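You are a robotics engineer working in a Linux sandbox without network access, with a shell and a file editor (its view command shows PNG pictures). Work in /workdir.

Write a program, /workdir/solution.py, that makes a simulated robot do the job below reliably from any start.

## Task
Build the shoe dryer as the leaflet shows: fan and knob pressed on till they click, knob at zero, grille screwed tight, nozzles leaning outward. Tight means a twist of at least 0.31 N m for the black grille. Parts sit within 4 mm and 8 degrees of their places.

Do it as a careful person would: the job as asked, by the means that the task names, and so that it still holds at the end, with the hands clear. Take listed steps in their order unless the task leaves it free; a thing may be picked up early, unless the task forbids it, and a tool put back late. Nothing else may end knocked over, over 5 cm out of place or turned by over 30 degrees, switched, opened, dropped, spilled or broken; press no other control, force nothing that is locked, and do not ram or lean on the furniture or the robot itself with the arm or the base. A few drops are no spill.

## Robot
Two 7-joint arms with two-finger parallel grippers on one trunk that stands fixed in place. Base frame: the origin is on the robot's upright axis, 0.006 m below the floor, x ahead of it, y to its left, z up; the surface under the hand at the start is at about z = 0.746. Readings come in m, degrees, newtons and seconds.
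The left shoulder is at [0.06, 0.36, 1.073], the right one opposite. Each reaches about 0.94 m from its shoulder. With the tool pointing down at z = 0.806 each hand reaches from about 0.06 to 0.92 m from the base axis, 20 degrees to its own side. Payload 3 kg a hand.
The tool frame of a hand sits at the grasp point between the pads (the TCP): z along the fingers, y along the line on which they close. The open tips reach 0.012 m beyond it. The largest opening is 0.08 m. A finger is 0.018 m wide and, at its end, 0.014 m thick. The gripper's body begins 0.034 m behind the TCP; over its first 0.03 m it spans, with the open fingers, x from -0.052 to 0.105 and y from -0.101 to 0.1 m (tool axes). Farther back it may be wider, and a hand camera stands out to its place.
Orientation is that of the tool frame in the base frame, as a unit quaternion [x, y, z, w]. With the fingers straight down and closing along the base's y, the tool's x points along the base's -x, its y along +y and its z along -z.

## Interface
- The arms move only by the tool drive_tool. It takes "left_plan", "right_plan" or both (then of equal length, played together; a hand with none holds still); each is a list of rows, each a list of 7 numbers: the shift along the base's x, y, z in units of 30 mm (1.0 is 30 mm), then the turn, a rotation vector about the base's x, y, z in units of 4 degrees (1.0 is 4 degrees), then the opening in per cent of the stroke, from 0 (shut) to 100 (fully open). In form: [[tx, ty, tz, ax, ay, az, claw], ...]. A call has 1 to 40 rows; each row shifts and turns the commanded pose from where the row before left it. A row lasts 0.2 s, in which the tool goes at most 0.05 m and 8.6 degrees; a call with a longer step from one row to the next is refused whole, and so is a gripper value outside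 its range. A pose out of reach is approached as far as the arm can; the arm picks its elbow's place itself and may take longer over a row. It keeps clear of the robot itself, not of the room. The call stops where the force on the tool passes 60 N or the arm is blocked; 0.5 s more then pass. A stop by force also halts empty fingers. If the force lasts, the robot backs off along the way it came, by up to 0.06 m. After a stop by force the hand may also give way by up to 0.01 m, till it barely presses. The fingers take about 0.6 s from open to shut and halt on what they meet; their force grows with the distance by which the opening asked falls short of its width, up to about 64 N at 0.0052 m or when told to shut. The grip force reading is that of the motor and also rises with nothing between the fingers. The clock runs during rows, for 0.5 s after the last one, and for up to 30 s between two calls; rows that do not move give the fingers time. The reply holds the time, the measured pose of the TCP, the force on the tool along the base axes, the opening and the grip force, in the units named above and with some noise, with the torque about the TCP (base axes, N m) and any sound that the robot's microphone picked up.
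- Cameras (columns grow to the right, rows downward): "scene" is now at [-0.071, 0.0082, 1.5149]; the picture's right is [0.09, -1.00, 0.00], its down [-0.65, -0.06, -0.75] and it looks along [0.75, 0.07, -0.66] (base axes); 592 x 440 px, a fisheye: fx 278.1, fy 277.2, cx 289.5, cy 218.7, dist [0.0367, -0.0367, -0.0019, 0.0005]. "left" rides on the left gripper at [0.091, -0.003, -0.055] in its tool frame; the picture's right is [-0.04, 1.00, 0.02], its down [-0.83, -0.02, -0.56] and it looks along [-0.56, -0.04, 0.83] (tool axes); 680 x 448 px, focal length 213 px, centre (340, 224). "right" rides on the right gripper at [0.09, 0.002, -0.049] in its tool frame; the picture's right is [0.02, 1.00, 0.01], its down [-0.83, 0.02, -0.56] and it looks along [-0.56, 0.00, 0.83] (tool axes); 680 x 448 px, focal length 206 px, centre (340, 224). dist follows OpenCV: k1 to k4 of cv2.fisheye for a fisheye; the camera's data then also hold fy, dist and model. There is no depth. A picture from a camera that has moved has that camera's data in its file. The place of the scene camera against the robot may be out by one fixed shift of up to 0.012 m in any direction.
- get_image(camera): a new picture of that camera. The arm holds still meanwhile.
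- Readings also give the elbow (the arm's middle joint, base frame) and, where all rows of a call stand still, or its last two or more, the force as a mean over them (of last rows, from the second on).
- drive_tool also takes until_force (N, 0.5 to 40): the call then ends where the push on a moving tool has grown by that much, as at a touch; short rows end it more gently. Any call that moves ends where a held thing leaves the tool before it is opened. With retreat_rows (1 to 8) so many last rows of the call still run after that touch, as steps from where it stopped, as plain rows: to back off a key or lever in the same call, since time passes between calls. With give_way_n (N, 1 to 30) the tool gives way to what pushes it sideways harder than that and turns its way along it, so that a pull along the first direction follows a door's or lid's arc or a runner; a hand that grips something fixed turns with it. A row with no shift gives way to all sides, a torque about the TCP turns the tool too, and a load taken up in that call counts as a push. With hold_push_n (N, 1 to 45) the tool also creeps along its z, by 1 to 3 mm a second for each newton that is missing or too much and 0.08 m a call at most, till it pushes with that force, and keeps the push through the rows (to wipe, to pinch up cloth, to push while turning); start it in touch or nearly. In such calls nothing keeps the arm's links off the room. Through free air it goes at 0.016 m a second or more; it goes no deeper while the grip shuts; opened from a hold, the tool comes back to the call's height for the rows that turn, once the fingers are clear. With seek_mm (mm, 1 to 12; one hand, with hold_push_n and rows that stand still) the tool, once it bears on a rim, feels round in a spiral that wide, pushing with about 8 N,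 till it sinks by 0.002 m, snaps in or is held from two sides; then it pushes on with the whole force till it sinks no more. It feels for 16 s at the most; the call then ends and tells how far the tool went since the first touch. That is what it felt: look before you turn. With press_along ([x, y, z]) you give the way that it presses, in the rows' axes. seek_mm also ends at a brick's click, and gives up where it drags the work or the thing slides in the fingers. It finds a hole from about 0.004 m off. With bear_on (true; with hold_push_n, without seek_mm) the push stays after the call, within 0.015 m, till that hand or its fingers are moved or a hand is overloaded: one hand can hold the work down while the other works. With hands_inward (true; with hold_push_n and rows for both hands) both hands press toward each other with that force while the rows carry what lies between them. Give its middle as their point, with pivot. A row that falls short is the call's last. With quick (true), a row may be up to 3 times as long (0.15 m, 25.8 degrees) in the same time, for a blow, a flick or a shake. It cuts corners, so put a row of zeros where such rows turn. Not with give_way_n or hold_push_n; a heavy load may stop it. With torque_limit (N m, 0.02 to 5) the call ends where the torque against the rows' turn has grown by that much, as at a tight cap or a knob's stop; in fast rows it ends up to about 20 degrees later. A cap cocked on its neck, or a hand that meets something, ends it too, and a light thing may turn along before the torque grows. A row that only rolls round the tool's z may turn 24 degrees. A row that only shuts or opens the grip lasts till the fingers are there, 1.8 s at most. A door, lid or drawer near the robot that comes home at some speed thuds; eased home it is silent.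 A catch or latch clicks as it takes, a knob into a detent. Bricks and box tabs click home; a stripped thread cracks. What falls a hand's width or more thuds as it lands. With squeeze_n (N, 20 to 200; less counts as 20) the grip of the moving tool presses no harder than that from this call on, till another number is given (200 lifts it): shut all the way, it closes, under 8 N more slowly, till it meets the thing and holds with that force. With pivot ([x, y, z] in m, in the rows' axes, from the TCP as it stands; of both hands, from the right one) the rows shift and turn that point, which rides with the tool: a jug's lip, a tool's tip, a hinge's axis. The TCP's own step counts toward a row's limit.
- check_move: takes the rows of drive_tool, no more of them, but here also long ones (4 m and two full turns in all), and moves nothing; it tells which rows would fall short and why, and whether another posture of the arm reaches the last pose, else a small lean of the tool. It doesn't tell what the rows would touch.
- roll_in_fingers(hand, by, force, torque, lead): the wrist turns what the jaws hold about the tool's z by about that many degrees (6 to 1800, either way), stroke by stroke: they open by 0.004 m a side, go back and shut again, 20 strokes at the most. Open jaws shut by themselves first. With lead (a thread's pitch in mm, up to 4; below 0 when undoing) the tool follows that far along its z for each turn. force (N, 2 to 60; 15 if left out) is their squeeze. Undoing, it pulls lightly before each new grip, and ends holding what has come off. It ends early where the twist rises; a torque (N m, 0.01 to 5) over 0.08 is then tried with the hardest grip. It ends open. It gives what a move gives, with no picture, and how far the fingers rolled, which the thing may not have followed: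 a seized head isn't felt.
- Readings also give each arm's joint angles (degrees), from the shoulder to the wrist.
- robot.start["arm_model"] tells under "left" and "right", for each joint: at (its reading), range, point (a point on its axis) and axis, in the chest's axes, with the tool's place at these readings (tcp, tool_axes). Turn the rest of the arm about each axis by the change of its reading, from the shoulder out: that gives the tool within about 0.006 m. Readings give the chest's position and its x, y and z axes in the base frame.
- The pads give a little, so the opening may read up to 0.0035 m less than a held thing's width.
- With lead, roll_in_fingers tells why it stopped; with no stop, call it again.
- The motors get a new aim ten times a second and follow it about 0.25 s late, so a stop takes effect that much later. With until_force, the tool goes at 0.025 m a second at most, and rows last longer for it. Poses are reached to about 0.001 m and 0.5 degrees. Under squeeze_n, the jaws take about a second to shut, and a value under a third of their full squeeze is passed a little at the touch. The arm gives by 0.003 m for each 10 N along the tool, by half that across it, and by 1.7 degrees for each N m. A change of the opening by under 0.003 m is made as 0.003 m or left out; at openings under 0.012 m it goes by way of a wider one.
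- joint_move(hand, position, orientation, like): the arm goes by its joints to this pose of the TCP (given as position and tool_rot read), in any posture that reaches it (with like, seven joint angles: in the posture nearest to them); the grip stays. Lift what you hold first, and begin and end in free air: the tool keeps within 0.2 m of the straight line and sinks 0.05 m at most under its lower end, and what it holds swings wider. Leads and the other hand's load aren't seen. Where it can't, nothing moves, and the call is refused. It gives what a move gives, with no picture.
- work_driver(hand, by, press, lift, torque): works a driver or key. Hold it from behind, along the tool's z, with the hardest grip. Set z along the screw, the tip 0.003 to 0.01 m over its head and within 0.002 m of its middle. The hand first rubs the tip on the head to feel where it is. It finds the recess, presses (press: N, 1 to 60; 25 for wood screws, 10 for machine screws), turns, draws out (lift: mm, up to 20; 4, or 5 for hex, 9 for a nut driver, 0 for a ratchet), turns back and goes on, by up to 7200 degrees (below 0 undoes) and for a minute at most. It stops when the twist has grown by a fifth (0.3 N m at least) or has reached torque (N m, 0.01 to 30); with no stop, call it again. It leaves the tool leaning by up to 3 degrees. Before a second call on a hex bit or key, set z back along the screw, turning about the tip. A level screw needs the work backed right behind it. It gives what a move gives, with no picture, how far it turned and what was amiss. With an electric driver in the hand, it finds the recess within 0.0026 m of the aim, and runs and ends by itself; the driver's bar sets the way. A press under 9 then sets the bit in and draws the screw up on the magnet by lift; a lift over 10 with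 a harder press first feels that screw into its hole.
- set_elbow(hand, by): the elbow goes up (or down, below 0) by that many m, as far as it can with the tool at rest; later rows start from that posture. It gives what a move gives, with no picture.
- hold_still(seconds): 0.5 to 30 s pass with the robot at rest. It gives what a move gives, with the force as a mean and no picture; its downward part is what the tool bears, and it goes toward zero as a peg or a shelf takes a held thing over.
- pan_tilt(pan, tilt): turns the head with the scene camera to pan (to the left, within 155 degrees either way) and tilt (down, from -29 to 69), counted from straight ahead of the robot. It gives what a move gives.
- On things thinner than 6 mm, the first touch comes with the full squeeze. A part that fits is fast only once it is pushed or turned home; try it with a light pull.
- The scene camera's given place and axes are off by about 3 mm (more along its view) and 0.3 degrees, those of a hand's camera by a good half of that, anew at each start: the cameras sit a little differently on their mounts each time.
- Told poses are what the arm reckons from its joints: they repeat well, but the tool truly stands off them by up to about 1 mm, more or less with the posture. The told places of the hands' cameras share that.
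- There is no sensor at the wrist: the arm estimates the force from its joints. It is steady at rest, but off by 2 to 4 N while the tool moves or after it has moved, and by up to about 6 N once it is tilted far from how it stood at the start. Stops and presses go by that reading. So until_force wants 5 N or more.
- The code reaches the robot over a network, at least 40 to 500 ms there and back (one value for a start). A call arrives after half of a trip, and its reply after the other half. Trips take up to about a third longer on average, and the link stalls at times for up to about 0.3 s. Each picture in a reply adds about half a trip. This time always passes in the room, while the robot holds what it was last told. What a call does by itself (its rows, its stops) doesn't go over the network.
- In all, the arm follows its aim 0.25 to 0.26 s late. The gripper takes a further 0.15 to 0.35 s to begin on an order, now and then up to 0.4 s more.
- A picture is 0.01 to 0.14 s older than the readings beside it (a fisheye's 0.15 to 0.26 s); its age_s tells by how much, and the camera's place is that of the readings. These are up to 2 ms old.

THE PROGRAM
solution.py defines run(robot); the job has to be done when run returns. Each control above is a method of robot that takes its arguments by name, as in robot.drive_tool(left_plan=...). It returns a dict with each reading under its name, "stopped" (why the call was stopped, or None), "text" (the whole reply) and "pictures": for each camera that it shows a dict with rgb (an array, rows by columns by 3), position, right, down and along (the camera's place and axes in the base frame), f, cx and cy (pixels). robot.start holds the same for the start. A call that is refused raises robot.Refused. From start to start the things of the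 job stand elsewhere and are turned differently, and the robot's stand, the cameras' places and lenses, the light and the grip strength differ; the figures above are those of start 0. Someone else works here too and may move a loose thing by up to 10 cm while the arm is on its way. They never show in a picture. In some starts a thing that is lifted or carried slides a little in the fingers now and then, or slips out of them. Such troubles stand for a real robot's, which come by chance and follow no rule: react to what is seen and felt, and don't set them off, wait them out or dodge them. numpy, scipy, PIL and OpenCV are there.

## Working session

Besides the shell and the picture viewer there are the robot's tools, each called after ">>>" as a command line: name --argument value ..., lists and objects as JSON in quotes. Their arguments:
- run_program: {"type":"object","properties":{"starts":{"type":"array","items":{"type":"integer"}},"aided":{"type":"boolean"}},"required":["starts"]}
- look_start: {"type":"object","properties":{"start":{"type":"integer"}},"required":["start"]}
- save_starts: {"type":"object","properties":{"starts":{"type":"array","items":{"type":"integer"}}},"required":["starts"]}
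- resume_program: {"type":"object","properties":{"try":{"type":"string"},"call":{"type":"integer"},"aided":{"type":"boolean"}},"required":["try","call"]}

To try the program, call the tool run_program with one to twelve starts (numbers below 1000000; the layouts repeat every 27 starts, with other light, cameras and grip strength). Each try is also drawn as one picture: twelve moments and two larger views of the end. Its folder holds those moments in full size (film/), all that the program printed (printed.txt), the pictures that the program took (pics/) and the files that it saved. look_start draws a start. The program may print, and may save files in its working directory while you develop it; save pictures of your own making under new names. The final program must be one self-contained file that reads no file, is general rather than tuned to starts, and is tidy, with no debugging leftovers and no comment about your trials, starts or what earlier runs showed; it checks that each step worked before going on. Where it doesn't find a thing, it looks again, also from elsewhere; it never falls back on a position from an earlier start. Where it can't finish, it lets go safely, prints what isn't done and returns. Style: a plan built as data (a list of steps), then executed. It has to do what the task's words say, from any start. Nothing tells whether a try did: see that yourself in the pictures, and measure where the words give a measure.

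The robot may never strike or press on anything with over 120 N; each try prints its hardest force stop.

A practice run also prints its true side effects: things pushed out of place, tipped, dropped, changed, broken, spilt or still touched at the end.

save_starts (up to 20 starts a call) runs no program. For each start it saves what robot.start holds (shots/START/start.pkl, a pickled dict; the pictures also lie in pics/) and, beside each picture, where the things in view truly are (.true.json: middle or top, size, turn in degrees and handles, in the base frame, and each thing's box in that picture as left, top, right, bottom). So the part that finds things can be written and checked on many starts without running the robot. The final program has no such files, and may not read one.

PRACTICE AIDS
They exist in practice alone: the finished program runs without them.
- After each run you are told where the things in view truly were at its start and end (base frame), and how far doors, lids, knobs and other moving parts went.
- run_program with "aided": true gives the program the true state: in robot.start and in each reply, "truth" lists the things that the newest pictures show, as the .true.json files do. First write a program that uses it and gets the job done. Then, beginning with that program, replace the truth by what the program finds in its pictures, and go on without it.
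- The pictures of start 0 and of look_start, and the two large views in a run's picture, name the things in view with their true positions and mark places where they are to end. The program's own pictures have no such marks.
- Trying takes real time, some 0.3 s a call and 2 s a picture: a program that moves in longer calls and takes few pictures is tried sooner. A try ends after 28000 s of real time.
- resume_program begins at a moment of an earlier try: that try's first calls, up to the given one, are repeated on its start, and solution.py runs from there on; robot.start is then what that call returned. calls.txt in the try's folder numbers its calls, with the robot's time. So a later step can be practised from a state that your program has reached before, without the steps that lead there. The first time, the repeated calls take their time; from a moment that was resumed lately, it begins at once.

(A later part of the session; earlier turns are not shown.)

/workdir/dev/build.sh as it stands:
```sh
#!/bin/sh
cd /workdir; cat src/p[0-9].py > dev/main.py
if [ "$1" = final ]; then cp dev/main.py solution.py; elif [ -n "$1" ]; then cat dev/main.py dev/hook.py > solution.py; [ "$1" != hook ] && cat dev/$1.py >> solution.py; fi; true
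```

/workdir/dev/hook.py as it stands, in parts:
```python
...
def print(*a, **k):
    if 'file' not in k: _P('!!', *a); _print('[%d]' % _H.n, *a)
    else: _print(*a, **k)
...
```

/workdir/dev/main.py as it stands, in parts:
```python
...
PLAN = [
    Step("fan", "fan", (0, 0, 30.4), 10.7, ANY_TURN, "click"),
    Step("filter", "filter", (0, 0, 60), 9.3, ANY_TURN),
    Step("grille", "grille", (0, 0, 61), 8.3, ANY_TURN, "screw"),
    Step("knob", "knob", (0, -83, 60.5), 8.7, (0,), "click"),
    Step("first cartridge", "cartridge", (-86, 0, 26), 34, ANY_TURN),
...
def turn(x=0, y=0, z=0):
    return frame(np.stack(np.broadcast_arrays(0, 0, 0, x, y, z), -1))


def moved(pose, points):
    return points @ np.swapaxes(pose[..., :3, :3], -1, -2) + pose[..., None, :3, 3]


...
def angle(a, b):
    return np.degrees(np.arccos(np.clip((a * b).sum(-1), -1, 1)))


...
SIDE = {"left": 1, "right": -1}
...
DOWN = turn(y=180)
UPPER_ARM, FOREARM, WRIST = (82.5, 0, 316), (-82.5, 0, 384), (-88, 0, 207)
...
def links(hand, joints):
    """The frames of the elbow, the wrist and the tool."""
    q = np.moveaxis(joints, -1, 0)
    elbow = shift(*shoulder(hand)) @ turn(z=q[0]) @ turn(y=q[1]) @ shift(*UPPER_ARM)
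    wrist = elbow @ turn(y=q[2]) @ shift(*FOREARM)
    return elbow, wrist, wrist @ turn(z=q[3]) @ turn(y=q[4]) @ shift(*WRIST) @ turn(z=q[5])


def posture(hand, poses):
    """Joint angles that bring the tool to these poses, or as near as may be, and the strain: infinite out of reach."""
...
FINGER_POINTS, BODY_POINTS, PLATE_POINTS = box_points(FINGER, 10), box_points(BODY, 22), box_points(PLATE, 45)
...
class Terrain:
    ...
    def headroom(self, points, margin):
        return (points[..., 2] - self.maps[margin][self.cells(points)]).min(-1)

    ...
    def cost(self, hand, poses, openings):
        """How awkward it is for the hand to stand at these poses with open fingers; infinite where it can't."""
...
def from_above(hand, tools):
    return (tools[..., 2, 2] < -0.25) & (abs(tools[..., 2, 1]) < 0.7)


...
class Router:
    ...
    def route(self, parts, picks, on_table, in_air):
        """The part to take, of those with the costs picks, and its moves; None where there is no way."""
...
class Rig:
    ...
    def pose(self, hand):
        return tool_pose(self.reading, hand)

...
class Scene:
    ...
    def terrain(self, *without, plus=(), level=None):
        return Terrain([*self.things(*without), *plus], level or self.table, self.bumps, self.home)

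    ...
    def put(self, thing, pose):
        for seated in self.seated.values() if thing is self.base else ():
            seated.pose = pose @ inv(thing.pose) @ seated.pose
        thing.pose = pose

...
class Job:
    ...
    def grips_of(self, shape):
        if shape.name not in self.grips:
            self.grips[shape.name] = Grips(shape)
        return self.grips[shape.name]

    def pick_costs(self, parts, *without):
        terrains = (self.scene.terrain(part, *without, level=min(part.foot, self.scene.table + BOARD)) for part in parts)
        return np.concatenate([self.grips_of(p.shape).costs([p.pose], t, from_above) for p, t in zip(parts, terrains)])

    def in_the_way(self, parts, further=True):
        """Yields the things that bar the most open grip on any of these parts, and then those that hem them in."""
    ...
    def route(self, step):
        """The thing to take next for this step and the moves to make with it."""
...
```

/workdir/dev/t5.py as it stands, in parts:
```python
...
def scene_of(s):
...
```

```bash
cd /workdir; cat src/p2.py
```

```text
# -------------------------------------------------------------------------------------------------------- vision

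HANDS = ("left", "right")


def tool_pose(reading, hand):
    turned = Rotation.from_quat(reading[hand + "_tool_rot"]).as_rotvec(degrees=True)
    return frame([*np.multiply(reading[hand + "_position"], 1000), *turned])


def gripper_faces(opening):
    """The fingers and the gripper's body in the tool frame, a little oversize: what they hide from a camera."""
    finger = loft([oblong(-13, 13, 8, 29, -38), oblong(-12, 12, 12, 28, -20), oblong(-11, 11, 4, 18, -8),
                   oblong(-11, 11, 1.5, 18, -7), oblong(-11, 11, 1.5, 16, 14)]) + (0, opening / 2, 0)
    return np.concatenate([finger, finger * (-1, -1, 1), block(-21, 21, -102, 102, -70, -33)])


def ramp(value, start, end):
    return np.clip((value - start) / (end - start), 0, 1)


def closed(image, size):
    return cv2.morphologyEx(image, cv2.MORPH_CLOSE, np.ones((size, size)))


class View:
    """A picture of a hand camera. mounts holds for each camera how it truly sits against its told place."""

    def __init__(self, hand, picture, reading, mounts):
        self.hand, self.mounts, self.rgb = hand, mounts, np.asarray(picture["rgb"])
        axes = Rotation.from_matrix(np.transpose([picture[key] for key in ("right", "down", "along")]))
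        self.told = frame([*np.multiply(picture["position"], 1000), *axes.as_rotvec(degrees=True)])
        self.focus, self.centre = picture["f"], np.array([picture["cx"], picture["cy"]]) - 0.5
        self.light = cv2.GaussianBlur((self.rgb.astype(np.float32) / 255) ** 2.2, (0, 0), 0.6)
        self.tool, self.opening = tool_pose(reading, hand), reading[hand + "_gripper_width"] * 1000
        self.grippers = np.concatenate([moved(tool_pose(reading, h), gripper_faces(reading[h + "_gripper_width"] * 1000))
                                        for h in HANDS])

    @property
    def inward(self):
        """From the base frame to the camera's."""
        return inv(self.told @ self.mounts[self.hand])

    def pixel(self, points):
        return self.centre + self.focus * points[..., :2] / np.maximum(points[..., 2:], 0.1)

    def shows(self, points):
        return (abs(self.pixel(points) - self.centre) < self.centre - 4).all(-1) & (points[..., 2] > 15)

    def sample(self, image, points):
        column, row = np.moveaxis(np.clip(self.pixel(points) + 0.5, 0, 2 * self.centre).astype(int), -1, 0)
        return image[row, column]

    def visible(self, points, things):
        """Which of these points in the camera's frame neither the things nor the grippers hide."""
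        seen = self.shows(points)
        if seen.any():
            faces = moved(self.inward, np.concatenate([self.grippers] + [moved(t.pose, t.shape.faces) for t in things]))
            spots, corners = self.pixel(points[seen]), self.pixel(faces)
            faces = faces[((corners.max(1) >= spots.min(0)) & (corners.min(1) <= spots.max(0))).all(1)]
            cones = inv(faces[np.linalg.det(faces) < -1e-3]).astype(np.float32)
            rays = (points[seen] * (1 - 1.2 / norm(points[seen], axis=1, keepdims=True))).astype(np.float32)
            a, b, c = (rays @ cones[:, :, k].T for k in range(3))
            seen[seen] = ~((a > 0) & (b > 0) & (c > 0) & (a + b + c > 1)).any(1)
        return seen

    def covered(self, things):
        """The pixels that these things and the grippers take up."""
        mask = np.zeros(self.rgb.shape[:2], np.uint8)
        inward = self.inward
        for points in [*moved(inward, self.grippers), *(moved(inward @ t.pose, t.shape.corners) for t in things)]:
            if (points[:, 2] > 5).sum() > 2:
                cv2.fillConvexPoly(mask, cv2.convexHull(self.pixel(points[points[:, 2] > 5]).round().astype(np.int32)), 1)
        return cv2.dilate(mask, np.ones((3, 3))) > 0

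    @cached_property
    def grain(self):
        shade = np.log(self.light.mean(2) + 0.002)
        return np.clip(cv2.GaussianBlur(shade, (0, 0), 1) - cv2.GaussianBlur(shade, (0, 0), 2.5), -0.012, 0.012)

    @cached_property
    def colours(self):
        """How well each pixel has each colour, with the fingers as white and the wood as the measure of brightness."""
        image = np.log(cv2.GaussianBlur(self.rgb.astype(np.float32), (0, 0), 0.8) + 6)
        fingers = lattice(9, np.outer((-1, 1), self.opening / 2 + np.arange(17, 23)).ravel(), range(-28, -16))
        white = np.median(self.sample(image, moved(self.inward @ self.tool, fingers)), 0)
        red, green, blue = np.moveaxis(image - white, -1, 0)
        warm = red - blue
        wood = warm >= np.clip(0.12, *np.percentile(warm, (45, 85)))
        tint = max(0.12, np.median(warm[wood]))
        dark, pale = red - np.median(red[wood]), blue - np.median(blue[wood])
        plain = ramp(warm, 0.8 * tint + 0.02, 0.45 * tint + 0.02) * ramp(green - red, 0.25, 0.12)
        sunk = red - closed(red, 45)
        black = ramp(dark + 1.5 * sunk - 0.6 * plain, -0.7, -1.4) * ramp(green - red, 0.3, 0.15)
        printed = ramp(cv2.morphologyEx(green, cv2.MORPH_GRADIENT, np.ones((13, 13))), 0.2, 0.4)
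        reddish = red - green - 0.1 * (green - blue)
        return {"teal": ramp(green - red, 0.15, 0.35) * ramp(blue - green - 0.5 * (green - red), 0.05, -0.05),
                "blue": ramp(blue - green, 0.08, 0.18) * ramp(blue - red, 0.2, 0.35),
                "orange": ramp(reddish, 0.28, 0.45),
                "yellow": ramp(warm - tint, 0.25, 0.55) * ramp(reddish, 0.45, 0.3),
                "white": plain * ramp(pale, -0.3, 0.05),
                "paper": closed(plain * printed * ramp(pale, -0.1, 0.25), 21),
                "grey": plain * ramp(dark, -0.1, -0.35),
                "black": closed(black, 5)}


class Outline:
    """Points along the visible edges of a thing, and the edges that the picture has across each of them."""

    def __init__(self, thing, view, others, reach):
        shape, self.view = thing.shape, view
        pose = view.inward @ thing.pose
        ends = moved(pose, shape.edges)
        facing = np.einsum("ekj,ej->ek", shape.flanks @ pose[:3, :3].T, ends[:, 0]) < 0
        ends = ends[((facing[:, 0] != facing[:, 1]) | (shape.sharp & facing[:, 0])) & (ends[..., 2] > 15).all(1)]
        runs = view.pixel(ends[:, 1]) - view.pixel(ends[:, 0])
        lengths = np.clip(norm(runs, axis=1), 1e-9, 600)
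        marks = np.arange(1, lengths.sum() - 1, max(2.5, lengths.sum() / 1500))
        edge = np.searchsorted(np.cumsum(lengths), marks)
        left = ((np.cumsum(lengths)[edge] - marks) / lengths[edge])[:, None]
        points = ends[edge, 0] * left + ends[edge, 1] * (1 - left)
        seen = view.visible(points, [thing, *others])
        self.points, along = points[seen], runs[edge[seen]]
        if not len(self.points):
            return
        along /= norm(along, axis=1, keepdims=True)
        across = along[:, ::-1] * (1, -1)
        depth = self.points[:, 2:]
        self.slope = np.hstack([across, -(across * self.points[:, :2]).sum(1, keepdims=True) / depth]) * view.focus / depth
        self.zoom = view.focus / np.median(depth)
        self.reach = int(np.clip(reach * self.zoom + 3, 4, 40))
        steps = np.arange(-self.reach - 1, self.reach + 1.1, 0.5)
        lines = view.pixel(self.points)[:, None] + across[:, None] * steps[:, None]
        strips = [cv2.remap(view.light, (lines + k * along[:, None]).astype(np.float32), None, cv2.INTER_CUBIC,
                            borderMode=cv2.BORDER_REPLICATE) for k in (-1, 0, 1)]
        light = sum(strips) / 3
        rise = norm(light[:, 2:] - light[:, :-2], axis=2)
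        before, here, after = rise[:, :-2], rise[:, 1:-1], rise[:, 2:]
        peak = (here >= before) & (here > after)
        askew = norm(strips[2] - strips[0], axis=2)[:, 2:-2] / 2
        contrast = (here - askew) / (abs(light[:, 2:-2]).mean(2) + 0.004) ** 0.7
        self.strength = peak * np.sqrt(ramp(contrast, 0.03, 0.25))
        self.offset = steps[2:-2] + peak * 0.25 * (after - before) / np.maximum(2 * here - before - after, 1e-9)

    def motion(self, anchor):
        """Pixels that each point goes across its edge for each mm and degree of a change in the frame anchor."""
        to_anchor = inv(self.view.inward @ anchor)
        slope = self.slope @ to_anchor[:3, :3].T
        return np.hstack([slope, np.radians(np.cross(moved(to_anchor, self.points), slope))])

    def swelling(self, middle):
        """Pixels that each point goes across its edge as the thing grows about this middle."""
        return (self.slope * (self.points - moved(self.view.inward, middle))).sum(1, keepdims=True)

    def pull(self, expected, blur):
        """For each point, the weight of the picture's edges near the expected offset and their mean offset."""
        weights = self.strength * np.exp(-0.5 * ((self.offset - expected[:, None]) / blur) ** 2)
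        total = weights.sum(1) + 1e-9
        return total / (total + 0.3), (weights * self.offset).sum(1) / total

    def merit(self, expected, blur):
        """How much edge each column of expected offsets meets."""
        kernel = np.exp(-0.5 * (np.arange(-12, 13) / 2 / blur) ** 2)[None]
        response = np.minimum(cv2.filter2D(self.strength, -1, kernel, borderType=cv2.BORDER_CONSTANT), 1)
        response[:, [0, -1]] = 0
        index = np.clip(2 * (expected + self.reach) + 0.5, 0, response.shape[1] - 1).astype(int)
        return np.take_along_axis(response, index, 1).sum(0)


def outlines(thing, views, others, reach):
    found = [Outline(thing, view, others, reach) for view in views]
    return [outline for outline in found if len(outline.points) > 8]


def best_guess(lines, motions, spread):
    """The change within the spread that puts the outlines on the most edge, by a search that narrows down."""
    guesses, count = np.zeros((1, 6)), sum(map(len, motions))
    for width, brood, blur in ((1, 1500, 1.6), (0.4, 40, 1.3), (0.2, 30, 1), (0.08, 30, 0.7)):
        guesses = np.concatenate([guesses, np.repeat(guesses, brood, 0)])
        guesses[len(guesses) // (brood + 1):] += RANDOM.normal(0, width * spread, (len(guesses) // (brood + 1) * brood, 6))
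        merit = sum(line.merit(motion @ guesses.T, blur) for line, motion in zip(lines, motions)) / count
        guesses = guesses[np.argsort(0.002 * ((guesses / spread) ** 2).sum(1) - merit)[:12]]
    return guesses[0]


def least_squares(lines, motions, change, spread, prior, blurs):
    for blur in blurs:
        weights, offsets = np.hstack([line.pull(motion @ change, blur) for line, motion in zip(lines, motions)])
        rows = np.concatenate(motions)
        change = np.linalg.solve(rows.T * weights @ rows + np.diag(spread ** -2.0),
                                 rows.T @ (weights * offsets) + prior / spread ** 2)
    return change


def fit(thing, views, others, spread, anchor=None, search=True):
    """The thing with its edges laid on the pictures'. spread: how far it may be off, in the frame anchor."""
    anchor = shift(*thing.middle) if anchor is None else anchor
    spread, total = np.maximum(spread, 1e-3), np.zeros(6)
    fitted = Thing(thing.shape, thing.pose)
    for wide in (search, False):
        reach = 2.5 * (spread[:3].max() + np.radians(spread[3:].max()) * thing.shape.radius / 2)
        lines = outlines(fitted, views, others, reach if wide else 1)
        if not lines:
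            break
        motions = [line.motion(anchor) for line in lines]
        change = best_guess(lines, motions, spread) if wide else np.zeros(6)
        motions = [np.hstack([motion, line.swelling(fitted.middle)]) for line, motion in zip(lines, motions)]
        change = least_squares(lines, motions, np.append(change, 0), np.append(0.7 * spread, 0.3 / thing.shape.radius),
                               np.append(-total, 0), (1.2, 1, 0.8, 0.6, 0.5, 0.5))[:6]
        fitted.pose = anchor @ frame(change) @ inv(anchor) @ fitted.pose
        total += change
    return fitted


def likeness(thing, views, others, coloured=1):
    """From 0 to 1, how well the pictures show the thing; None where it is hidden. coloured: how much its colour counts."""
    lines = outlines(thing, views, others, 0)
    if sum(len(line.points) for line in lines) <= 0.3 * sum(len(line.points) for line in outlines(thing, views, [], 0)):
        return None
    edges = np.concatenate([(line.strength * np.exp(-line.offset ** 2 / max(1, line.zoom))).max(1) for line in lines])
    colour = [[0.5]]
    for view in (line.view for line in lines if coloured):
        points = moved(view.inward @ thing.pose, thing.shape.skin[:400])
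        colour.append(view.sample(view.colours[thing.shape.kind.colour], points[view.visible(points, [thing, *others])]))
    return edges.mean() * (1 - coloured * ramp(np.concatenate(colour).mean(), 0.5, 0.05))


def marking(thing, views, others):
    """How clearly the light and the dark marks of the thing are where they belong; 0 where they are hidden."""
    total = 0
    for view in views:
        pose = view.inward @ thing.pose
        points = moved(pose, np.array(thing.shape.kind.marks[:2]) * thing.shape.scale)
        seen = view.visible(points.reshape(-1, 3), [thing, *others]).reshape(2, -1)
        if seen.mean(1).min() > 0.5:
            light, dark = (np.log(view.sample(view.light[..., 1], p[s]) + 0.002).mean() for p, s in zip(points, seen))
            squarely = max(0, -pose[:3, 2] @ points[0, 0] / norm(points[0, 0]) - 0.2)
            total += (light - dark - 0.15) * squarely * min(1, (250 / points[0, 0, 2]) ** 2)
    return total


def ground_stays(part, before, after):
    """From 0 to 1, how clearly the wood grain around the part's foot is in the same place in both views."""
    ground = part.pose[:3, 3] * (1, 1, 0) + lattice(range(-60, 61), range(-60, 61), part.foot)
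    old, new = (moved(view.inward, ground) for view in (before, after))
    bare = cv2.erode(np.uint8(~before.covered([part])), np.ones((13, 13))) > 0
    telling = (before.shows(old) & before.shows(new) & before.sample(bare, old) & before.sample(bare, new)
               & (norm(before.pixel(old) - before.pixel(new), axis=1) > 2))
    if telling.sum() < 500:
        return 0
    return max(0, np.corrcoef(before.sample(before.grain, old[telling]), after.sample(after.grain, new[telling]))[0, 1])


def twins(thing, turns):
    return [thing] + [Thing(thing.shape, thing.pose @ thing.shape.about_middle(turn(*vector))) for vector in turns]


def as_marked(thing, views, others, bias):
    """The thing, turned so that its marks are where the pictures show them."""
    marks = thing.shape.kind.marks
    return max(twins(thing, marks[2]), key=lambda twin: marking(twin, views, others) + bias(twin)) if marks else thing


def calibrate(base, views, others):
    """The base with its true size and pose. Corrects the mounts of the cameras so that all views agree on it."""
    spread = np.array([3, 3, 3, 0.05, 0.05, 1, 0.03] + [2, 2, 3, 0.25, 0.25, 0.25] * 2)
    mounts = views[0].mounts
    for blurs in ((2.5, 2.5, 2, 2, 1.5, 1.5), (1.5, 1.2, 1, 1, 0.8, 0.8), (0.7, 0.6, 0.5, 0.5)):
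        lines, motions = outlines(base, views, others, 5), []
        for line in lines:
            motion = np.zeros((len(line.points), 19))
            motion[:, :7] = np.hstack([line.motion(base.pose), line.swelling(base.pose[:3, 3])])
            first = 7 + 6 * HANDS.index(line.view.hand)
            motion[:, first:first + 6] = -line.motion(inv(line.view.inward))
            motions.append(motion)
        level = np.degrees(np.cross((0, 0, 1), base.pose[2, :3]))
        prior = np.concatenate([np.zeros(3), level, [0], *(way(mounts[hand], np.eye(4)) for hand in HANDS)])
        change = least_squares(lines, motions, np.zeros(19), spread, prior, blurs)
        base = Thing(Shape("base", base.shape.scale * (1 + change[6])), base.pose @ frame(change[:6]))
        for hand, correction in zip(HANDS, change[7:].reshape(2, 6)):
            mounts[hand] = mounts[hand] @ frame(correction)
    return base


def sightings(shape, views, known, area, levels, tumbled=False):
    """Poses over the area and on one of the levels at which all views show the shape's colour, the best first."""
    plain = ("white", "paper", "grey", "black")
    confusing = [t for t in known if t.shape.kind.colour in (plain if shape.kind.colour in plain else shape.kind.colour)]
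    evidence = []
    for view in views:
        colour = view.colours[shape.kind.colour]
        weight = np.where(view.covered(known), colour, 1) * ~view.covered(confusing)
        weight[[0, -1]] = weight[:, [0, -1]] = 0
        evidence.append(np.dstack([colour * weight, weight]))

    def filled(points):
        total = sum(view.sample(image, moved(view.inward, points.reshape(-1, 3))) for view, image in zip(views, evidence))
        return ((total[:, 0] / (total[:, 1] + 0.5)) ** 3).reshape(points.shape[:-1])

    def dropped(poses, level):
        poses[:, 2, 3] = level - (poses[:, 2, :3] @ shape.corners.T).min(1)
        return poses, filled(moved(poses, shape.core)).mean(1) - filled(moved(poses, shape.halo)).mean(1)

    count, kept, brood = 1440, 24, 12
    seeds = lattice(*(np.arange(low, high, 7) for low, high in area), min(levels) + np.array([15, 40, 75]))
    chance = filled(seeds) ** 2 + 1e-12
    seeds = seeds[RANDOM.choice(len(seeds), count, p=chance / chance.sum())]
    rests = RANDOM.normal(0, 90, (count, 3)) if tumbled else np.resize(shape.kind.rests, (count, 3))
    poses = shift(*seeds.T) @ turn(z=shape.kind.swing * RANDOM.uniform(-1, 1, count)) @ turn(*rests.T) @ shift(*-shape.middle)
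    level = RANDOM.choice(levels, count)
    poses, merit = dropped(poses, level)
    best = merit.reshape(-1, kept).argmax(0) * kept + np.arange(kept)
    poses, level = poses[best], np.repeat(level[best], brood)
    for width in (1, 1, 0.7, 0.5, 0.35, 0.25, 0.15):
        spread = width * np.array([shape.radius / 7, shape.radius / 7, 0, 20 * tumbled, 20 * tumbled, 25])
        changes = RANDOM.normal(0, spread, (kept, brood, 6))
        changes[:, 0] = 0
        middles = shift(*moved(poses, shape.middle[None]).T).swapaxes(0, 1)
        poses, merit = dropped((middles @ frame(changes) @ inv(middles) @ poses[:, None]).reshape(-1, 4, 4), level)
        best = merit.reshape(kept, brood).argmax(1) + brood * np.arange(kept)
        poses, merit = poses[best], merit[best]
    found = []
    for k in np.argsort(-merit):
        body = moved(poses[k], shape.core)
        if merit[k] > max(0.03, 0.4 * merit.max()) and all(
                cKDTree(moved(t.pose, shape.skin[:1500])).query(body)[0].mean() > shape.radius / 12 for t in found):
            found.append(Thing(shape, poses[k]))
    return found


def levelled(thing):
    """The thing tipped about its middle into the nearest way in which it rests on a table."""
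    ups = turn(*np.transpose(thing.shape.kind.rests))[:, 2, :3] @ thing.pose[:3, :3].T
    up = max((*ups, *-ups), key=lambda axis: axis[2])
    tip = np.cross(up, (0, 0, 1))
    tip *= angle(up, np.eye(3)[2]) / (norm(tip) + 1e-12) * (up[2] > 0.98)
    return Thing(thing.shape, shift(*thing.middle) @ turn(*tip) @ shift(*-thing.middle) @ thing.pose)


def recognise(guess, views, others, spread):
    """The best fit near a guess, of all the turns in which the thing looks alike, and its likeness."""
    shape = guess.shape
    views = sorted((v for v in views if v.shows(moved(v.inward, guess.middle))[0]),
                   key=lambda v: norm(v.told[:3, 3] - guess.middle))[:5]
    others = [t for t in others if norm(t.middle - guess.middle) < t.shape.radius + shape.radius + 120]

    def best_of(things):
        return max(((likeness(thing, views, others) or 0, thing) for thing in things), key=lambda pair: pair[0])

    first = fit(guess, views, others, spread)
    thing = best_of([first] + [fit(twin, views, others, spread) for twin in twins(first, shape.kind.alike)])[1]
    thing = as_marked(thing, views, others, lambda twin: 0.2 * twin.pose[2, 2])
    score, thing = best_of([thing, fit(thing, views, others, np.divide(spread, 2))])
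    flat_score, flat = best_of([fit(levelled(thing), views, others, (1, 1, 1, 0, 0, 3), search=False)])
    tipped = norm(way(thing.pose, flat.pose)[3:5]) > 3.5 and score > flat_score + 0.04
    return (score, thing) if tipped else (max(score, flat_score), flat)
```

```bash
cd /workdir/dev; cat t7.py; echo ------; cat t5.py; echo -----; cat hook.py; echo ----; cat rp.py; echo ----; cat rs.sh lg.sh; ls /workdir /workdir/dev
```

```text
"""t7.py START: explains the first routing failure"""
from t5 import *
np.set_printoptions(precision=1)
def why(j,P,t,g,hands=HANDS):
    for h in hands:
        T=(np.reshape(P,(-1,1,4,4))@g.poses).reshape(-1,4,4); op=np.tile(g.openings,len(T)//len(g.poses)); a=from_above(h,T); q,c=posture(h,T); r=a&(c<np.inf)
        f=t.headroom(moved(T,finger_points(op)),2)>.5; b=t.headroom(moved(T,BODY_POINTS),6)>3; arm=t.arm_headroom(h,q)>0; w=t.has_room(h,q)
        print('    ',h,'above',a.sum(),'clear',(a&f&b).sum(),'reach',r.sum(),'fing',(r&f).sum(),'body',(r&b).sum(),'both',(r&f&b).sum(),'arm',(r&f&b&arm).sum(),'wall',(r&f&b&arm&w).sum())
ims=[]
for s in map(int,sys.argv[1:]):
    j=scene_of(s); sc=j.scene
    try:
        for st in PLAN:
            for k in range(8):
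                part,moves=j.route(st); m=moves[-1]; sc.put(part,m.place)
                if m.action=='insert': sc.seated[st.name]=part; sc.loose.remove(part); break
    except Setback:
        print(s,st.name,sc.base.middle); g=j.grips_of(sc.shapes[st.kind]); print('  seat'); why(j,sc.seat(st,st.turns),sc.terrain(),g)
        for p in sc.loose:
            if p.shape.name==st.kind: print('  ',p.middle,np.degrees(np.arctan2(p.pose[1,0],p.pose[0,0])).round(),j.pick_costs([p]).min()); why(j,p.pose,sc.terrain(p,level=p.foot),g)
        m=sc.terrain().maps[2]; m=np.clip((m-sc.table)*.8+(m>sc.table+1)*60,0,255).astype(np.uint8)
        ims.append(m[150:520,180:820][::-1,::-1].copy())
if ims: sheet(ims,2,'a')
------
from util import *
class R: 
    class Refused(Exception): pass
def scene_of(s):
    R.start=L(f'../shots/{s}/start.pkl'); j=Job(R); sc=j.scene; T=truth(s)
    B=[t for t in T if 'base' in t['name']][0]; k=B['size'][0]/.24; sc.shapes={n:Shape(n,k) for n in KINDS}
    for t in T:
        n=[n for n in KINDS if tname(n) in t['name']]
        if not n: continue
        sh=sc.shapes[n[0]]; r=turn(z=t['yaw'])
        if t['tilt']>45: r=r@(turn(z=180)@turn(y=-131) if n[0]=='nozzle' else turn(x=90)@turn(z=90*('duct' in n[0] and t['centre'][2]-B['foot_top_z'][0]>.016)))
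        th=Thing(sh,shift(*np.array(t['centre'])*1000)@r@shift(*-sh.middle))
        if n[0]=='base': sc.base=th; th.pose[2,3]=sc.table=B['foot_top_z'][0]*1000; sc.home=max(th.pose@turn(z=(0,90,180,270)),key=lambda p:p[0,0])
        else: sc.loose.append(th)
    return j
def go(s):
    j=scene_of(s); sc=j.scene; o=f'{s} {sc.home[:2,3].round()}:'; t0=time.time()
    for st in PLAN:
        o+=' | '+st.kind[:3]
        try:
            for k in range(8):
                part,moves=j.route(st)
                if part.shape.name!=st.kind: o+=' <'+part.shape.name[:4]+'>'
                for m in moves: o+=' %s%s%.0f'%(m.action[0],m.hand[0].upper(),angle((m.place@j.grips[part.shape.name].poses[m.grip])[:3,2],DOWN[:3,2]))
                sc.put(part,m.place)
                if m.action=='insert': sc.seated[st.name]=part; sc.loose.remove(part); break
            else: o+=' FAIL loop'
        except Setback as e: o+=' FAIL '+str(e)[-9:]
    import re
    return re.sub(r' \| \w+ p.(\d|1\d|20) i.(\d|1\d|20)\b','',o)+' %.0fs'%(time.time()-t0)
if __name__=='__main__':
    from multiprocessing import Pool
    for r in Pool(2).imap(go,list(map(int,sys.argv[1:]))): print(r,flush=True)
-----


# ---- dev hook
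import pickle as _pk, time as _tm, sys as _sys, traceback as _tb, os as _os
np.set_printoptions(suppress=True, linewidth=200, precision=1)
class _H:
    n = 0; log = None; rec = None; truth = []; job = None; t = 0; resume = None; last = None
def _P(*a):
    if _H.log is None: _H.log = open('log.txt', 'w')
    print(*a, file=_H.log, flush=True)
def _tn(n): return {'long duct': 'long white', 'short duct': 'short black', 'nozzle': 'teal nozzle'}.get(n, n)
def _err(t):
    c = [x for x in _H.truth or [] if _tn(t.shape.name) in x['name']]
    if not c: return ''
    x = min(c, key=lambda x: norm(np.array(x['centre']) * 1000 - t.middle))
    yaw = np.degrees(np.arctan2(t.pose[1, 0], t.pose[0, 0])); per = {'fan': 30, 'filter': 1e-3, 'cartridge': 1e-3, 'grille': 180, 'long duct': 180, 'short duct': 180}.get(t.shape.name, 360)
    return 'err %s yaw %.0f tilt %.1f/%d' % (t.middle - np.array(x['centre']) * 1000, (yaw - x['yaw'] + per / 2) % per - per / 2, angle(t.pose[:3, 2], np.array([0, 0, 1])), x['tilt'])
class _Rec:
    def __init__(s, robot):
        s.r = robot; s.start = robot.start; s.Refused = robot.Refused; s.f = open('rec.pkl', 'wb'); _pk.dump((_H.n, 'start', {}, dict(robot.start)), s.f)
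    def __getattr__(s, name):
        def f(**k):
            st = [fr.name for fr in _tb.extract_stack()[:-2] if not fr.name.startswith(('_', '<')) and fr.name not in ('play', 'run', 'carry_out', 'main')]
            try: o = getattr(s.r, name)(**k)
            except s.Refused as e:
                _H.n += 1; _P(_H.n, 'REFUSED', name, e); _pk.dump((_H.n, name, k, str(e)), s.f); raise
            _H.n += 1; _pk.dump((_H.n, name, k, dict(o)), s.f); s.f.flush()
            if name == 'get_image': _H.truth = o.get('truth'); _P(' ', _H.n, 'img', k['camera'], '/'.join(st[-3:])); return o
            if name == 'hold_still': return o
            h = k.get('hand') or ('left' if 'left_plan' in k else 'right'); rows = np.array(k.get(h + '_plan', [[0] * 7]))
            if h + '_position' not in o: _P(' ', _H.n, name, o['text']); return o
            _H.t = o['time_s']; T = tool_pose(o, h)
            extra = [l for l in o['text'].split('\n') if l and not l.startswith(('time_s', 'left_', 'right_', 'chest', 'head')) and 'joints allow' not in l]
            _P(' ', _H.n, 't%.0f' % _H.t, h[0].upper(), '/'.join(st[-3:]), name[:5] * (name != 'drive_tool'), len(rows), rows[:, :3].sum(0) * 30, *[f'{a}={b}' for a, b in k.items() if 'plan' not in a and a != 'press_along'],
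               '->', T[:3, 3], 'F', np.array(o[h + '_contact_force']), 'Tz', o[h + '_torque'][2], 'w%.1f' % (o[h + '_gripper_width'] * 1000), 'E%.0f' % norm(links(h, posture(h, T)[0])[0][:3, 3] - np.array(o[h + '_elbow']) * 1000), *[e[:130] for e in extra])
            return o
        return f
def _wrap(cls, name, before=None, after=None):
    if not hasattr(cls, name): return
    old = getattr(cls, name)
    def _f(self, *a, **k):
        c = before(self, *a, **k) if before else None
        r = old(self, *a, **k)
        if after: after(self, r, c, *a, **k)
        return r
    setattr(cls, name, _f)
_lk = likeness
def likeness(thing, *a, **k):
    r = _lk(thing, *a, **k); _H.prev, _H.last = _H.last, r
    return r
def _snap(self, step, setbacks):
    _H.job = self; robot = self.rig.robot; self.rig.robot = None; g = self.grips; self.grips = {}
    _pk.dump(_plain((self, RANDOM.bit_generator.state)), open(f'snap{_H.n}.pkl', 'wb')); self.rig.robot = robot; self.grips = g
    _P('== STEP', step.name, setbacks, 'call', _H.n, 't', _H.t, 'cpu %.0f' % _tm.process_time())
def _plain(o, memo=None):
    import io
    class P(_pk.Pickler):
        def persistent_id(s, x):
            if isinstance(x, type) and globals().get(x.__name__) is x and x.__module__ == Job.__module__: return ('cls', x.__name__)
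            if isinstance(x, Kind): return ('kind', [k for k in KINDS if KINDS[k] is x][0])
    b = io.BytesIO(); P(b).dump(o); return b.getvalue()
def _restore(path):
    import io
    class U(_pk.Unpickler):
        def persistent_load(s, p): return globals()[p[1]] if p[0] == 'cls' else KINDS[p[1]]
    job, state = U(io.BytesIO(_pk.load(open(path, 'rb')))).load(); RANDOM.bit_generator.state = state
    return job
_wrap(Job, 'prepare', _snap)
def _route(self, r, c, step, *a, **k):
    if r: _P('  ROUTE', r[0].shape.name, r[0].middle, *['%s %s g%d lean%.0f' % (m.action, m.hand, m.grip, angle((m.place @ self.grips[r[0].shape.name].poses[m.grip])[:3, 2], DOWN[:3, 2])) for m in r[1]])
_wrap(Job, 'route', None, _route)
_wrap(Job, 'follow_held', lambda s, *a, **k: s.held.pose.copy(), lambda s, r, c, *a, **k: _P('      held', s.held.shape.name, _H.prev and round(float(_H.prev), 2), _H.last and round(float(_H.last), 2), way(c, s.held.pose), _err(s.carried)))
_wrap(Scene, 'follow', lambda s, t, *a, **k: t.pose.copy(), lambda s, r, c, t, *a, **k: _P('      follow', t.shape.name, _H.last and round(float(_H.last), 2), way(c, t.pose), _err(t), '' if r else 'LOST'))
_wrap(Scene, 'search', None, lambda s, r, c, shape, *a, **k: _P('      search', shape.name, r and (r.middle, _err(r))))
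_wrap(Scene, 'survey', None, lambda s, r, c: _P('  SURVEY scale %.4f table %.1f' % (s.base.shape.scale, s.table), *[way(np.eye(4), m) for m in s.rig.mounts.values()], s.missing()))
_wrap(Job, 'gauge', None, lambda s, r, c, step, hand, part: _P('      gauge %.1f' % (part.foot - s.scene.seat(step)[2, 3])))
_wrap(Rig, 'lower', None, lambda s, r, c, *a, **k: _P('      short %.1f' % r))
_print = print
def print(*a, **k):
    if 'file' not in k: _P('!!', *a); _print('[%d]' % _H.n, *a)
    else: _print(*a, **k)
_run = run
def run(robot):
    if _H.resume:
        _H.n = int(_H.resume.split('snap')[1][:-4]); job = _restore(_H.resume); init = Job.__init__
        def again(self, r):
            init(self, r); fresh = self.__dict__.copy(); self.__dict__.update(job.__dict__)
            for part in ('rig', 'scene'):
                for key, v in fresh[part].__dict__.items(): getattr(self, part).__dict__.setdefault(key, v)
            self.rig.robot = r
        Job.__init__ = again
    _run(_Rec(robot))
    print('time', _H.t, 'cpu %.0f' % _tm.process_time())
_gs = ground_stays
def ground_stays(*a):
    _H.gs = _gs(*a); return _H.gs
_wrap(Job, 'lifts_alone', None, lambda s, r, c, hand, *a: _P('      LOAD %.1f stays %.2f' % (s.rig.idle[hand][2] - _H.w[2], _H.gs), s.held.shape.name, 'free' if r else 'STUCK', 'foot %.1f' % (s.picked.foot - s.scene.table), [(x['name'][:3], round(1000 * (x['foot_top_z'][1] - x['foot_top_z'][0]))) for x in _H.truth or [] if 'board' in x['name']]))
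_wrap(Rig, 'weigh', None, lambda s, r, *a: setattr(_H, 'w', r))
----
"""replay helpers: job=replay('014_10',snap,upto) runs the current code on recorded replies"""
import os; os.environ['OMP_NUM_THREADS']='1'; os.environ['OPENBLAS_NUM_THREADS']='1'
import sys,glob,time,pickle
from sheet import *
exec(compile(open('/workdir/dev/main.py').read(),'/workdir/dev/main.py','exec'))
exec(open('/workdir/dev/hook.py').read().split("_lk = likeness")[0])
_s=open('/workdir/dev/hook.py').read(); exec(_s[_s.index('def _restore'):_s.index("_wrap(Job, 'prepare'")])
np.set_printoptions(precision=2)
def snap(x,n):
    d=rundir(x); k=max(k for k in (int(f.split('snap')[1][:-4]) for f in glob.glob(d+'/snap*.pkl')) if k<=n)
    return _restore(f'{d}/snap{k}.pkl')
def view(R,n,job):
    name,k,o,st=R[n]; v=View(k['camera'],o['pictures'][k['camera']],st,job.rig.mounts); v.truth=o.get('truth'); return v
def true_thing(v,shape,near):
    c=[x for x in v.truth if _tn(shape.name) in x['name']]; x=min(c,key=lambda x:norm(np.array(x['centre'])*1000-near))
    return Thing(shape,shift(*np.array(x['centre'])*1000)@turn(z=x['yaw'])@shift(*-shape.middle))
def draw(v,things,z=1,crop=None,size=300,others=None,pad=12):
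    lo=np.zeros(2,int); m=gam(v.rgb,.7)
    if crop is not None:
        uv=v.pixel(moved(v.inward@crop.pose,crop.shape.corners)); lo=np.clip(uv.min(0)-pad,0,[650,420]).astype(int); hi=np.clip(uv.max(0)+pad,lo+20,[680,448]).astype(int)
        m=m[lo[1]:hi[1],lo[0]:hi[0]]; z=size/max(hi-lo)
    m=cv2.resize(m,None,fx=z,fy=z,interpolation=cv2.INTER_CUBIC)
    for t in things:
        o=Outline(t,v,[x for x in (others or things) if x is not t],0)
        for q in (v.pixel(o.points)-lo+.5)*z-.5: cv2.circle(m,tuple(np.round(q).astype(int).tolist()),0 if z<2.5 else 1,(255,0,0) if t.shape.name!='knob' else (0,0,255),-1)
    return m
----
#!/bin/bash
# rs.sh RUN_START CALL [max setbacks]
cat > /workdir/dev/r.py <<F
_H.resume='/workdir/runs/${1/_/_start}/snap$2.pkl'
_pr = Job.prepare; _cnt = [0]
def _prep(self, step, setbacks):
    _cnt[0] += setbacks > 0
    if _cnt[0] > ${3:-0}: raise SystemExit
    _pr(self, step, setbacks)
Job.prepare = _prep
F
/workdir/dev/build.sh r
#!/bin/bash
# lg.sh RUN_START FROM TO [grep -v pattern]
d=$(ls -d /workdir/runs/${1/_/_start} | tail -1)
awk -v a=$2 -v b=$3 '/^ +[0-9]+ /{n=$1} n>=a&&n<=b' $d/log.txt | grep -Ev "${4:-ZZZ}" | sed -E 's/ +/ /g; s/\[ /[/g; s/ \]/]/g; s/stopped in row ([0-9]+) \((right|left) hand\): /STOP\1 /; s/the force on the tool changed by as much as was asked.*/force/' | cut -c1-${W:-190}
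/workdir:
dev
pics
runs
shots
solution.py
src
start0
view

/workdir/dev:
am21.py
base9.pkl
build.sh
cam.py
col.pkl
col.py
det.py
e1.py
ed.py
ev.py
exp0.py
fitbase.py
fitlib.py
fitnoz.py
fitparts.py
g0.py
g1.py
gf.pkl
hook.py
kin.py
leaf.py
lg.sh
lib0.py
main.py
r.py
rp.py
rs.sh
sheet.py
t1.py
t10.py
t11.py
t12.py
t2.py
t3.py
t4.py
t5.py
t6.py
t7.py
t8.py
t9.py
truths.py
util.py
v.py
x1.py
x2.py
x3.py
```

```bash
cd /workdir/dev; ./build.sh; time python3 t7.py 20; python3 - <<'E'
from t5 import *
j=scene_of(20); sc=j.scene
np.set_printoptions(precision=0,suppress=True)
print(sc.base.middle, sc.home[:3,0])
for t in sc.loose: print(t.shape.name,t.middle,t.top)
E
```

```text
20 second cartridge [615.   91.  792.3]
  seat
     left above 6048 clear 372 reach 3552 fing 300 body 1260 both 264 arm 264 wall 264
     right above 6048 clear 372 reach 3480 fing 300 body 1416 both 300 arm 300 wall 300
   [910. -77. 775.] 8.0 inf
     left above 252 clear 141 reach 0 fing 0 body 0 both 0 arm 0 wall 0
     right above 252 clear 141 reach 5 fing 5 body 2 both 2 arm 0 wall 0
[705.  91. 792.] [1. 0. 0.]
grille [578. 288. 773.] 789.9291666666667
filter [570. 502. 765.] 772.46875
long duct [ 836. -165.  827.] 896.7083333333334
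long duct [ 848. -268.  827.] 896.7083333333333
knob [697. 410. 766.] 774.7135416666667
short duct [ 720. -147.  798.] 837.8333333333333
short duct [ 764. -272.  798.] 837.8333333333333
nozzle [764. 329. 809.] 860.6978723253027
nozzle [767. 445. 809.] 860.6978723253027
nozzle [848. 308. 809.] 860.6978723253027
nozzle [856. 483. 809.] 860.6978723253027
fan [ 634. -148.  771.] 784.44375
cartridge [ 603. -258.  783.] 807.6966666666666
cartridge [910. -77. 775.] 799.6966666666666
real	0m34.078s
user	0m31.608s
sys	0m1.085s
```

View /workdir/view/a.png

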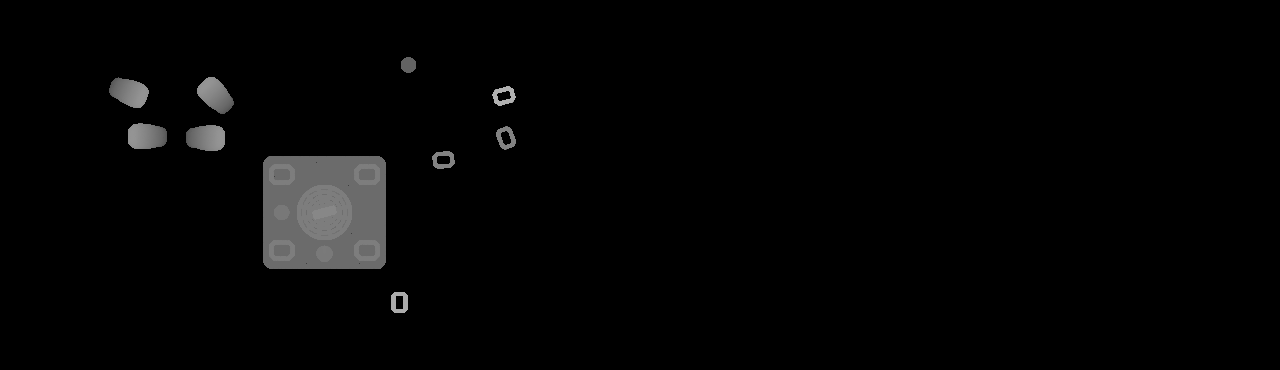

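```bash
cd /workdir/dev; python3 - <<'E'
from t5 import *
np.set_printoptions(precision=0,suppress=True)
j=scene_of(20); sc=j.scene
p=[t for t in sc.loose if t.shape.name=='cartridge'][1]; g=j.grips_of(p.shape)
T=p.pose@g.poses; h='right'; q,c=posture(h,T); r=from_above(h,T)&(c<np.inf)
for wo in [[]]+[[t] for t in sc.loose if 'duct' in t.shape.name]+[[t for t in sc.loose if 'long' in t.shape.name]]+[[t for t in sc.loose if 'duct' in t.shape.name]]:
    t=sc.terrain(p,*wo,level=p.foot)
    wrist=links(h,q[r])[1]
    plate = moved(wrist @ turn(z=q[r][..., 3]), PLATE_POINTS * (1, -SIDE[h], 1))
    print([x.middle for x in wo], t.headroom(moved(wrist, -np.linspace(0, FOREARM, 9)), 60) - 65, t.headroom(plate, 24) - 12, t.headroom(moved(T[r],BODY_POINTS),6), t.cost(h,T[r],g.openings[r]))
print(q[r], wrist[:,:3,3], links(h,q[r])[0][:,:3,3], angle(T[r][:,:3,2],DOWN[:3,2]), plate[...,2].min(1))
for st in PLAN[:6]:
    for k in range(8):
        try: part,moves=j.route(st)
        except Setback as e: print('FAIL',[ (t.shape.name,t.middle) for t in j.in_the_way([p])]); break
        m=moves[-1]; print(st.name,part.shape.name,part.middle,m.action); sc.put(part,m.place)
        if m.action=='insert': sc.seated[st.name]=part; sc.loose.remove(part); break
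for t in sc.loose: print(t.shape.name,t.middle,j.pick_costs([t]).min())
E
```

```text
[] [3. 8. 1. 3. 8.] [-7. 37. 82. -7. 37.] [ -77. -183. -156.  -77. -124.] [inf inf inf inf inf]
[array([ 836., -165.,  827.])] [3. 8. 1. 3. 8.] [ -7. 149.  82.  -7. 149.] [  9. -42. -10.  23. -25.] [inf inf inf inf inf]
[array([ 848., -268.,  827.])] [3. 8. 1. 3. 8.] [-7. 37. 82. -7. 37.] [ -77. -183. -156.  -77. -124.] [inf inf inf inf inf]
[array([ 720., -147.,  798.])] [69. 75. 67. 69. 75.] [-7. 37. 82. -7. 37.] [ -77. -183. -156.  -77. -124.] [inf inf inf inf inf]
[array([ 764., -272.,  798.])] [3. 8. 1. 3. 8.] [-7. 37. 82. -7. 37.] [ -77. -183. -156.  -77. -124.] [inf inf inf inf inf]
[array([ 836., -165.,  827.]), array([ 848., -268.,  827.])] [3. 8. 1. 3. 8.] [ -7. 149.  82.  -7. 149.] [  9. -42. -10.  23. -25.] [inf inf inf inf inf]
[array([ 836., -165.,  827.]), array([ 848., -268.,  827.]), array([ 720., -147.,  798.]), array([ 764., -272.,  798.])] [69. 75. 67. 69. 75.] [ -7. 160.  82.  -7. 160.] [  9. -42. -10.  23. -23.] [inf inf inf inf inf]
[[  18.   82.   40.  -20.   20.   26.]
 [  19.   83.   36.  115.   20. -123.]
 [  20.   82.   40.   56.   17.  -67.]
 [  18.   82.   40.  -20.   20. -154.]
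 [  19.   83.   36.  115.   20.   57.]] [[ 720. -143.  905.]
 [ 720. -132.  911.]
 [ 714. -127.  904.]
 [ 720. -143.  905.]
 [ 720. -132.  911.]] [[ 368. -259. 1037.]
 [ 366. -254. 1029.]
 [ 366. -251. 1036.]
 [ 368. -259. 1037.]
 [ 366. -254. 1029.]] [40. 70. 50. 40. 70.] [814. 922. 903. 814. 922.]
fan fan [ 634. -148.  771.] insert
filter filter [570. 502. 765.] insert
grille grille [578. 288. 773.] insert
knob knob [697. 410. 766.] insert
first cartridge cartridge [ 603. -258.  783.] insert
second cartridge long duct [ 836. -165.  827.] set_down
second cartridge base [705.  91. 792.] draw
second cartridge base [660.  91. 792.] draw
FAIL [('base', array([615.,  91., 792.]))]
long duct [435. -59. 820.] 0.08727443084786933
long duct [ 848. -268.  827.] 0.020396741337183243
short duct [ 720. -147.  798.] 0.025772611194119974
short duct [ 764. -272.  798.] 0.4761572186340342
nozzle [764. 329. 809.] 0.17402154271288817
nozzle [767. 445. 809.] 0.1614178763859229
nozzle [848. 308. 809.] 0.2378712370278036
nozzle [856. 483. 809.] 0.1811449883881238
cartridge [910. -77. 775.] inf
```

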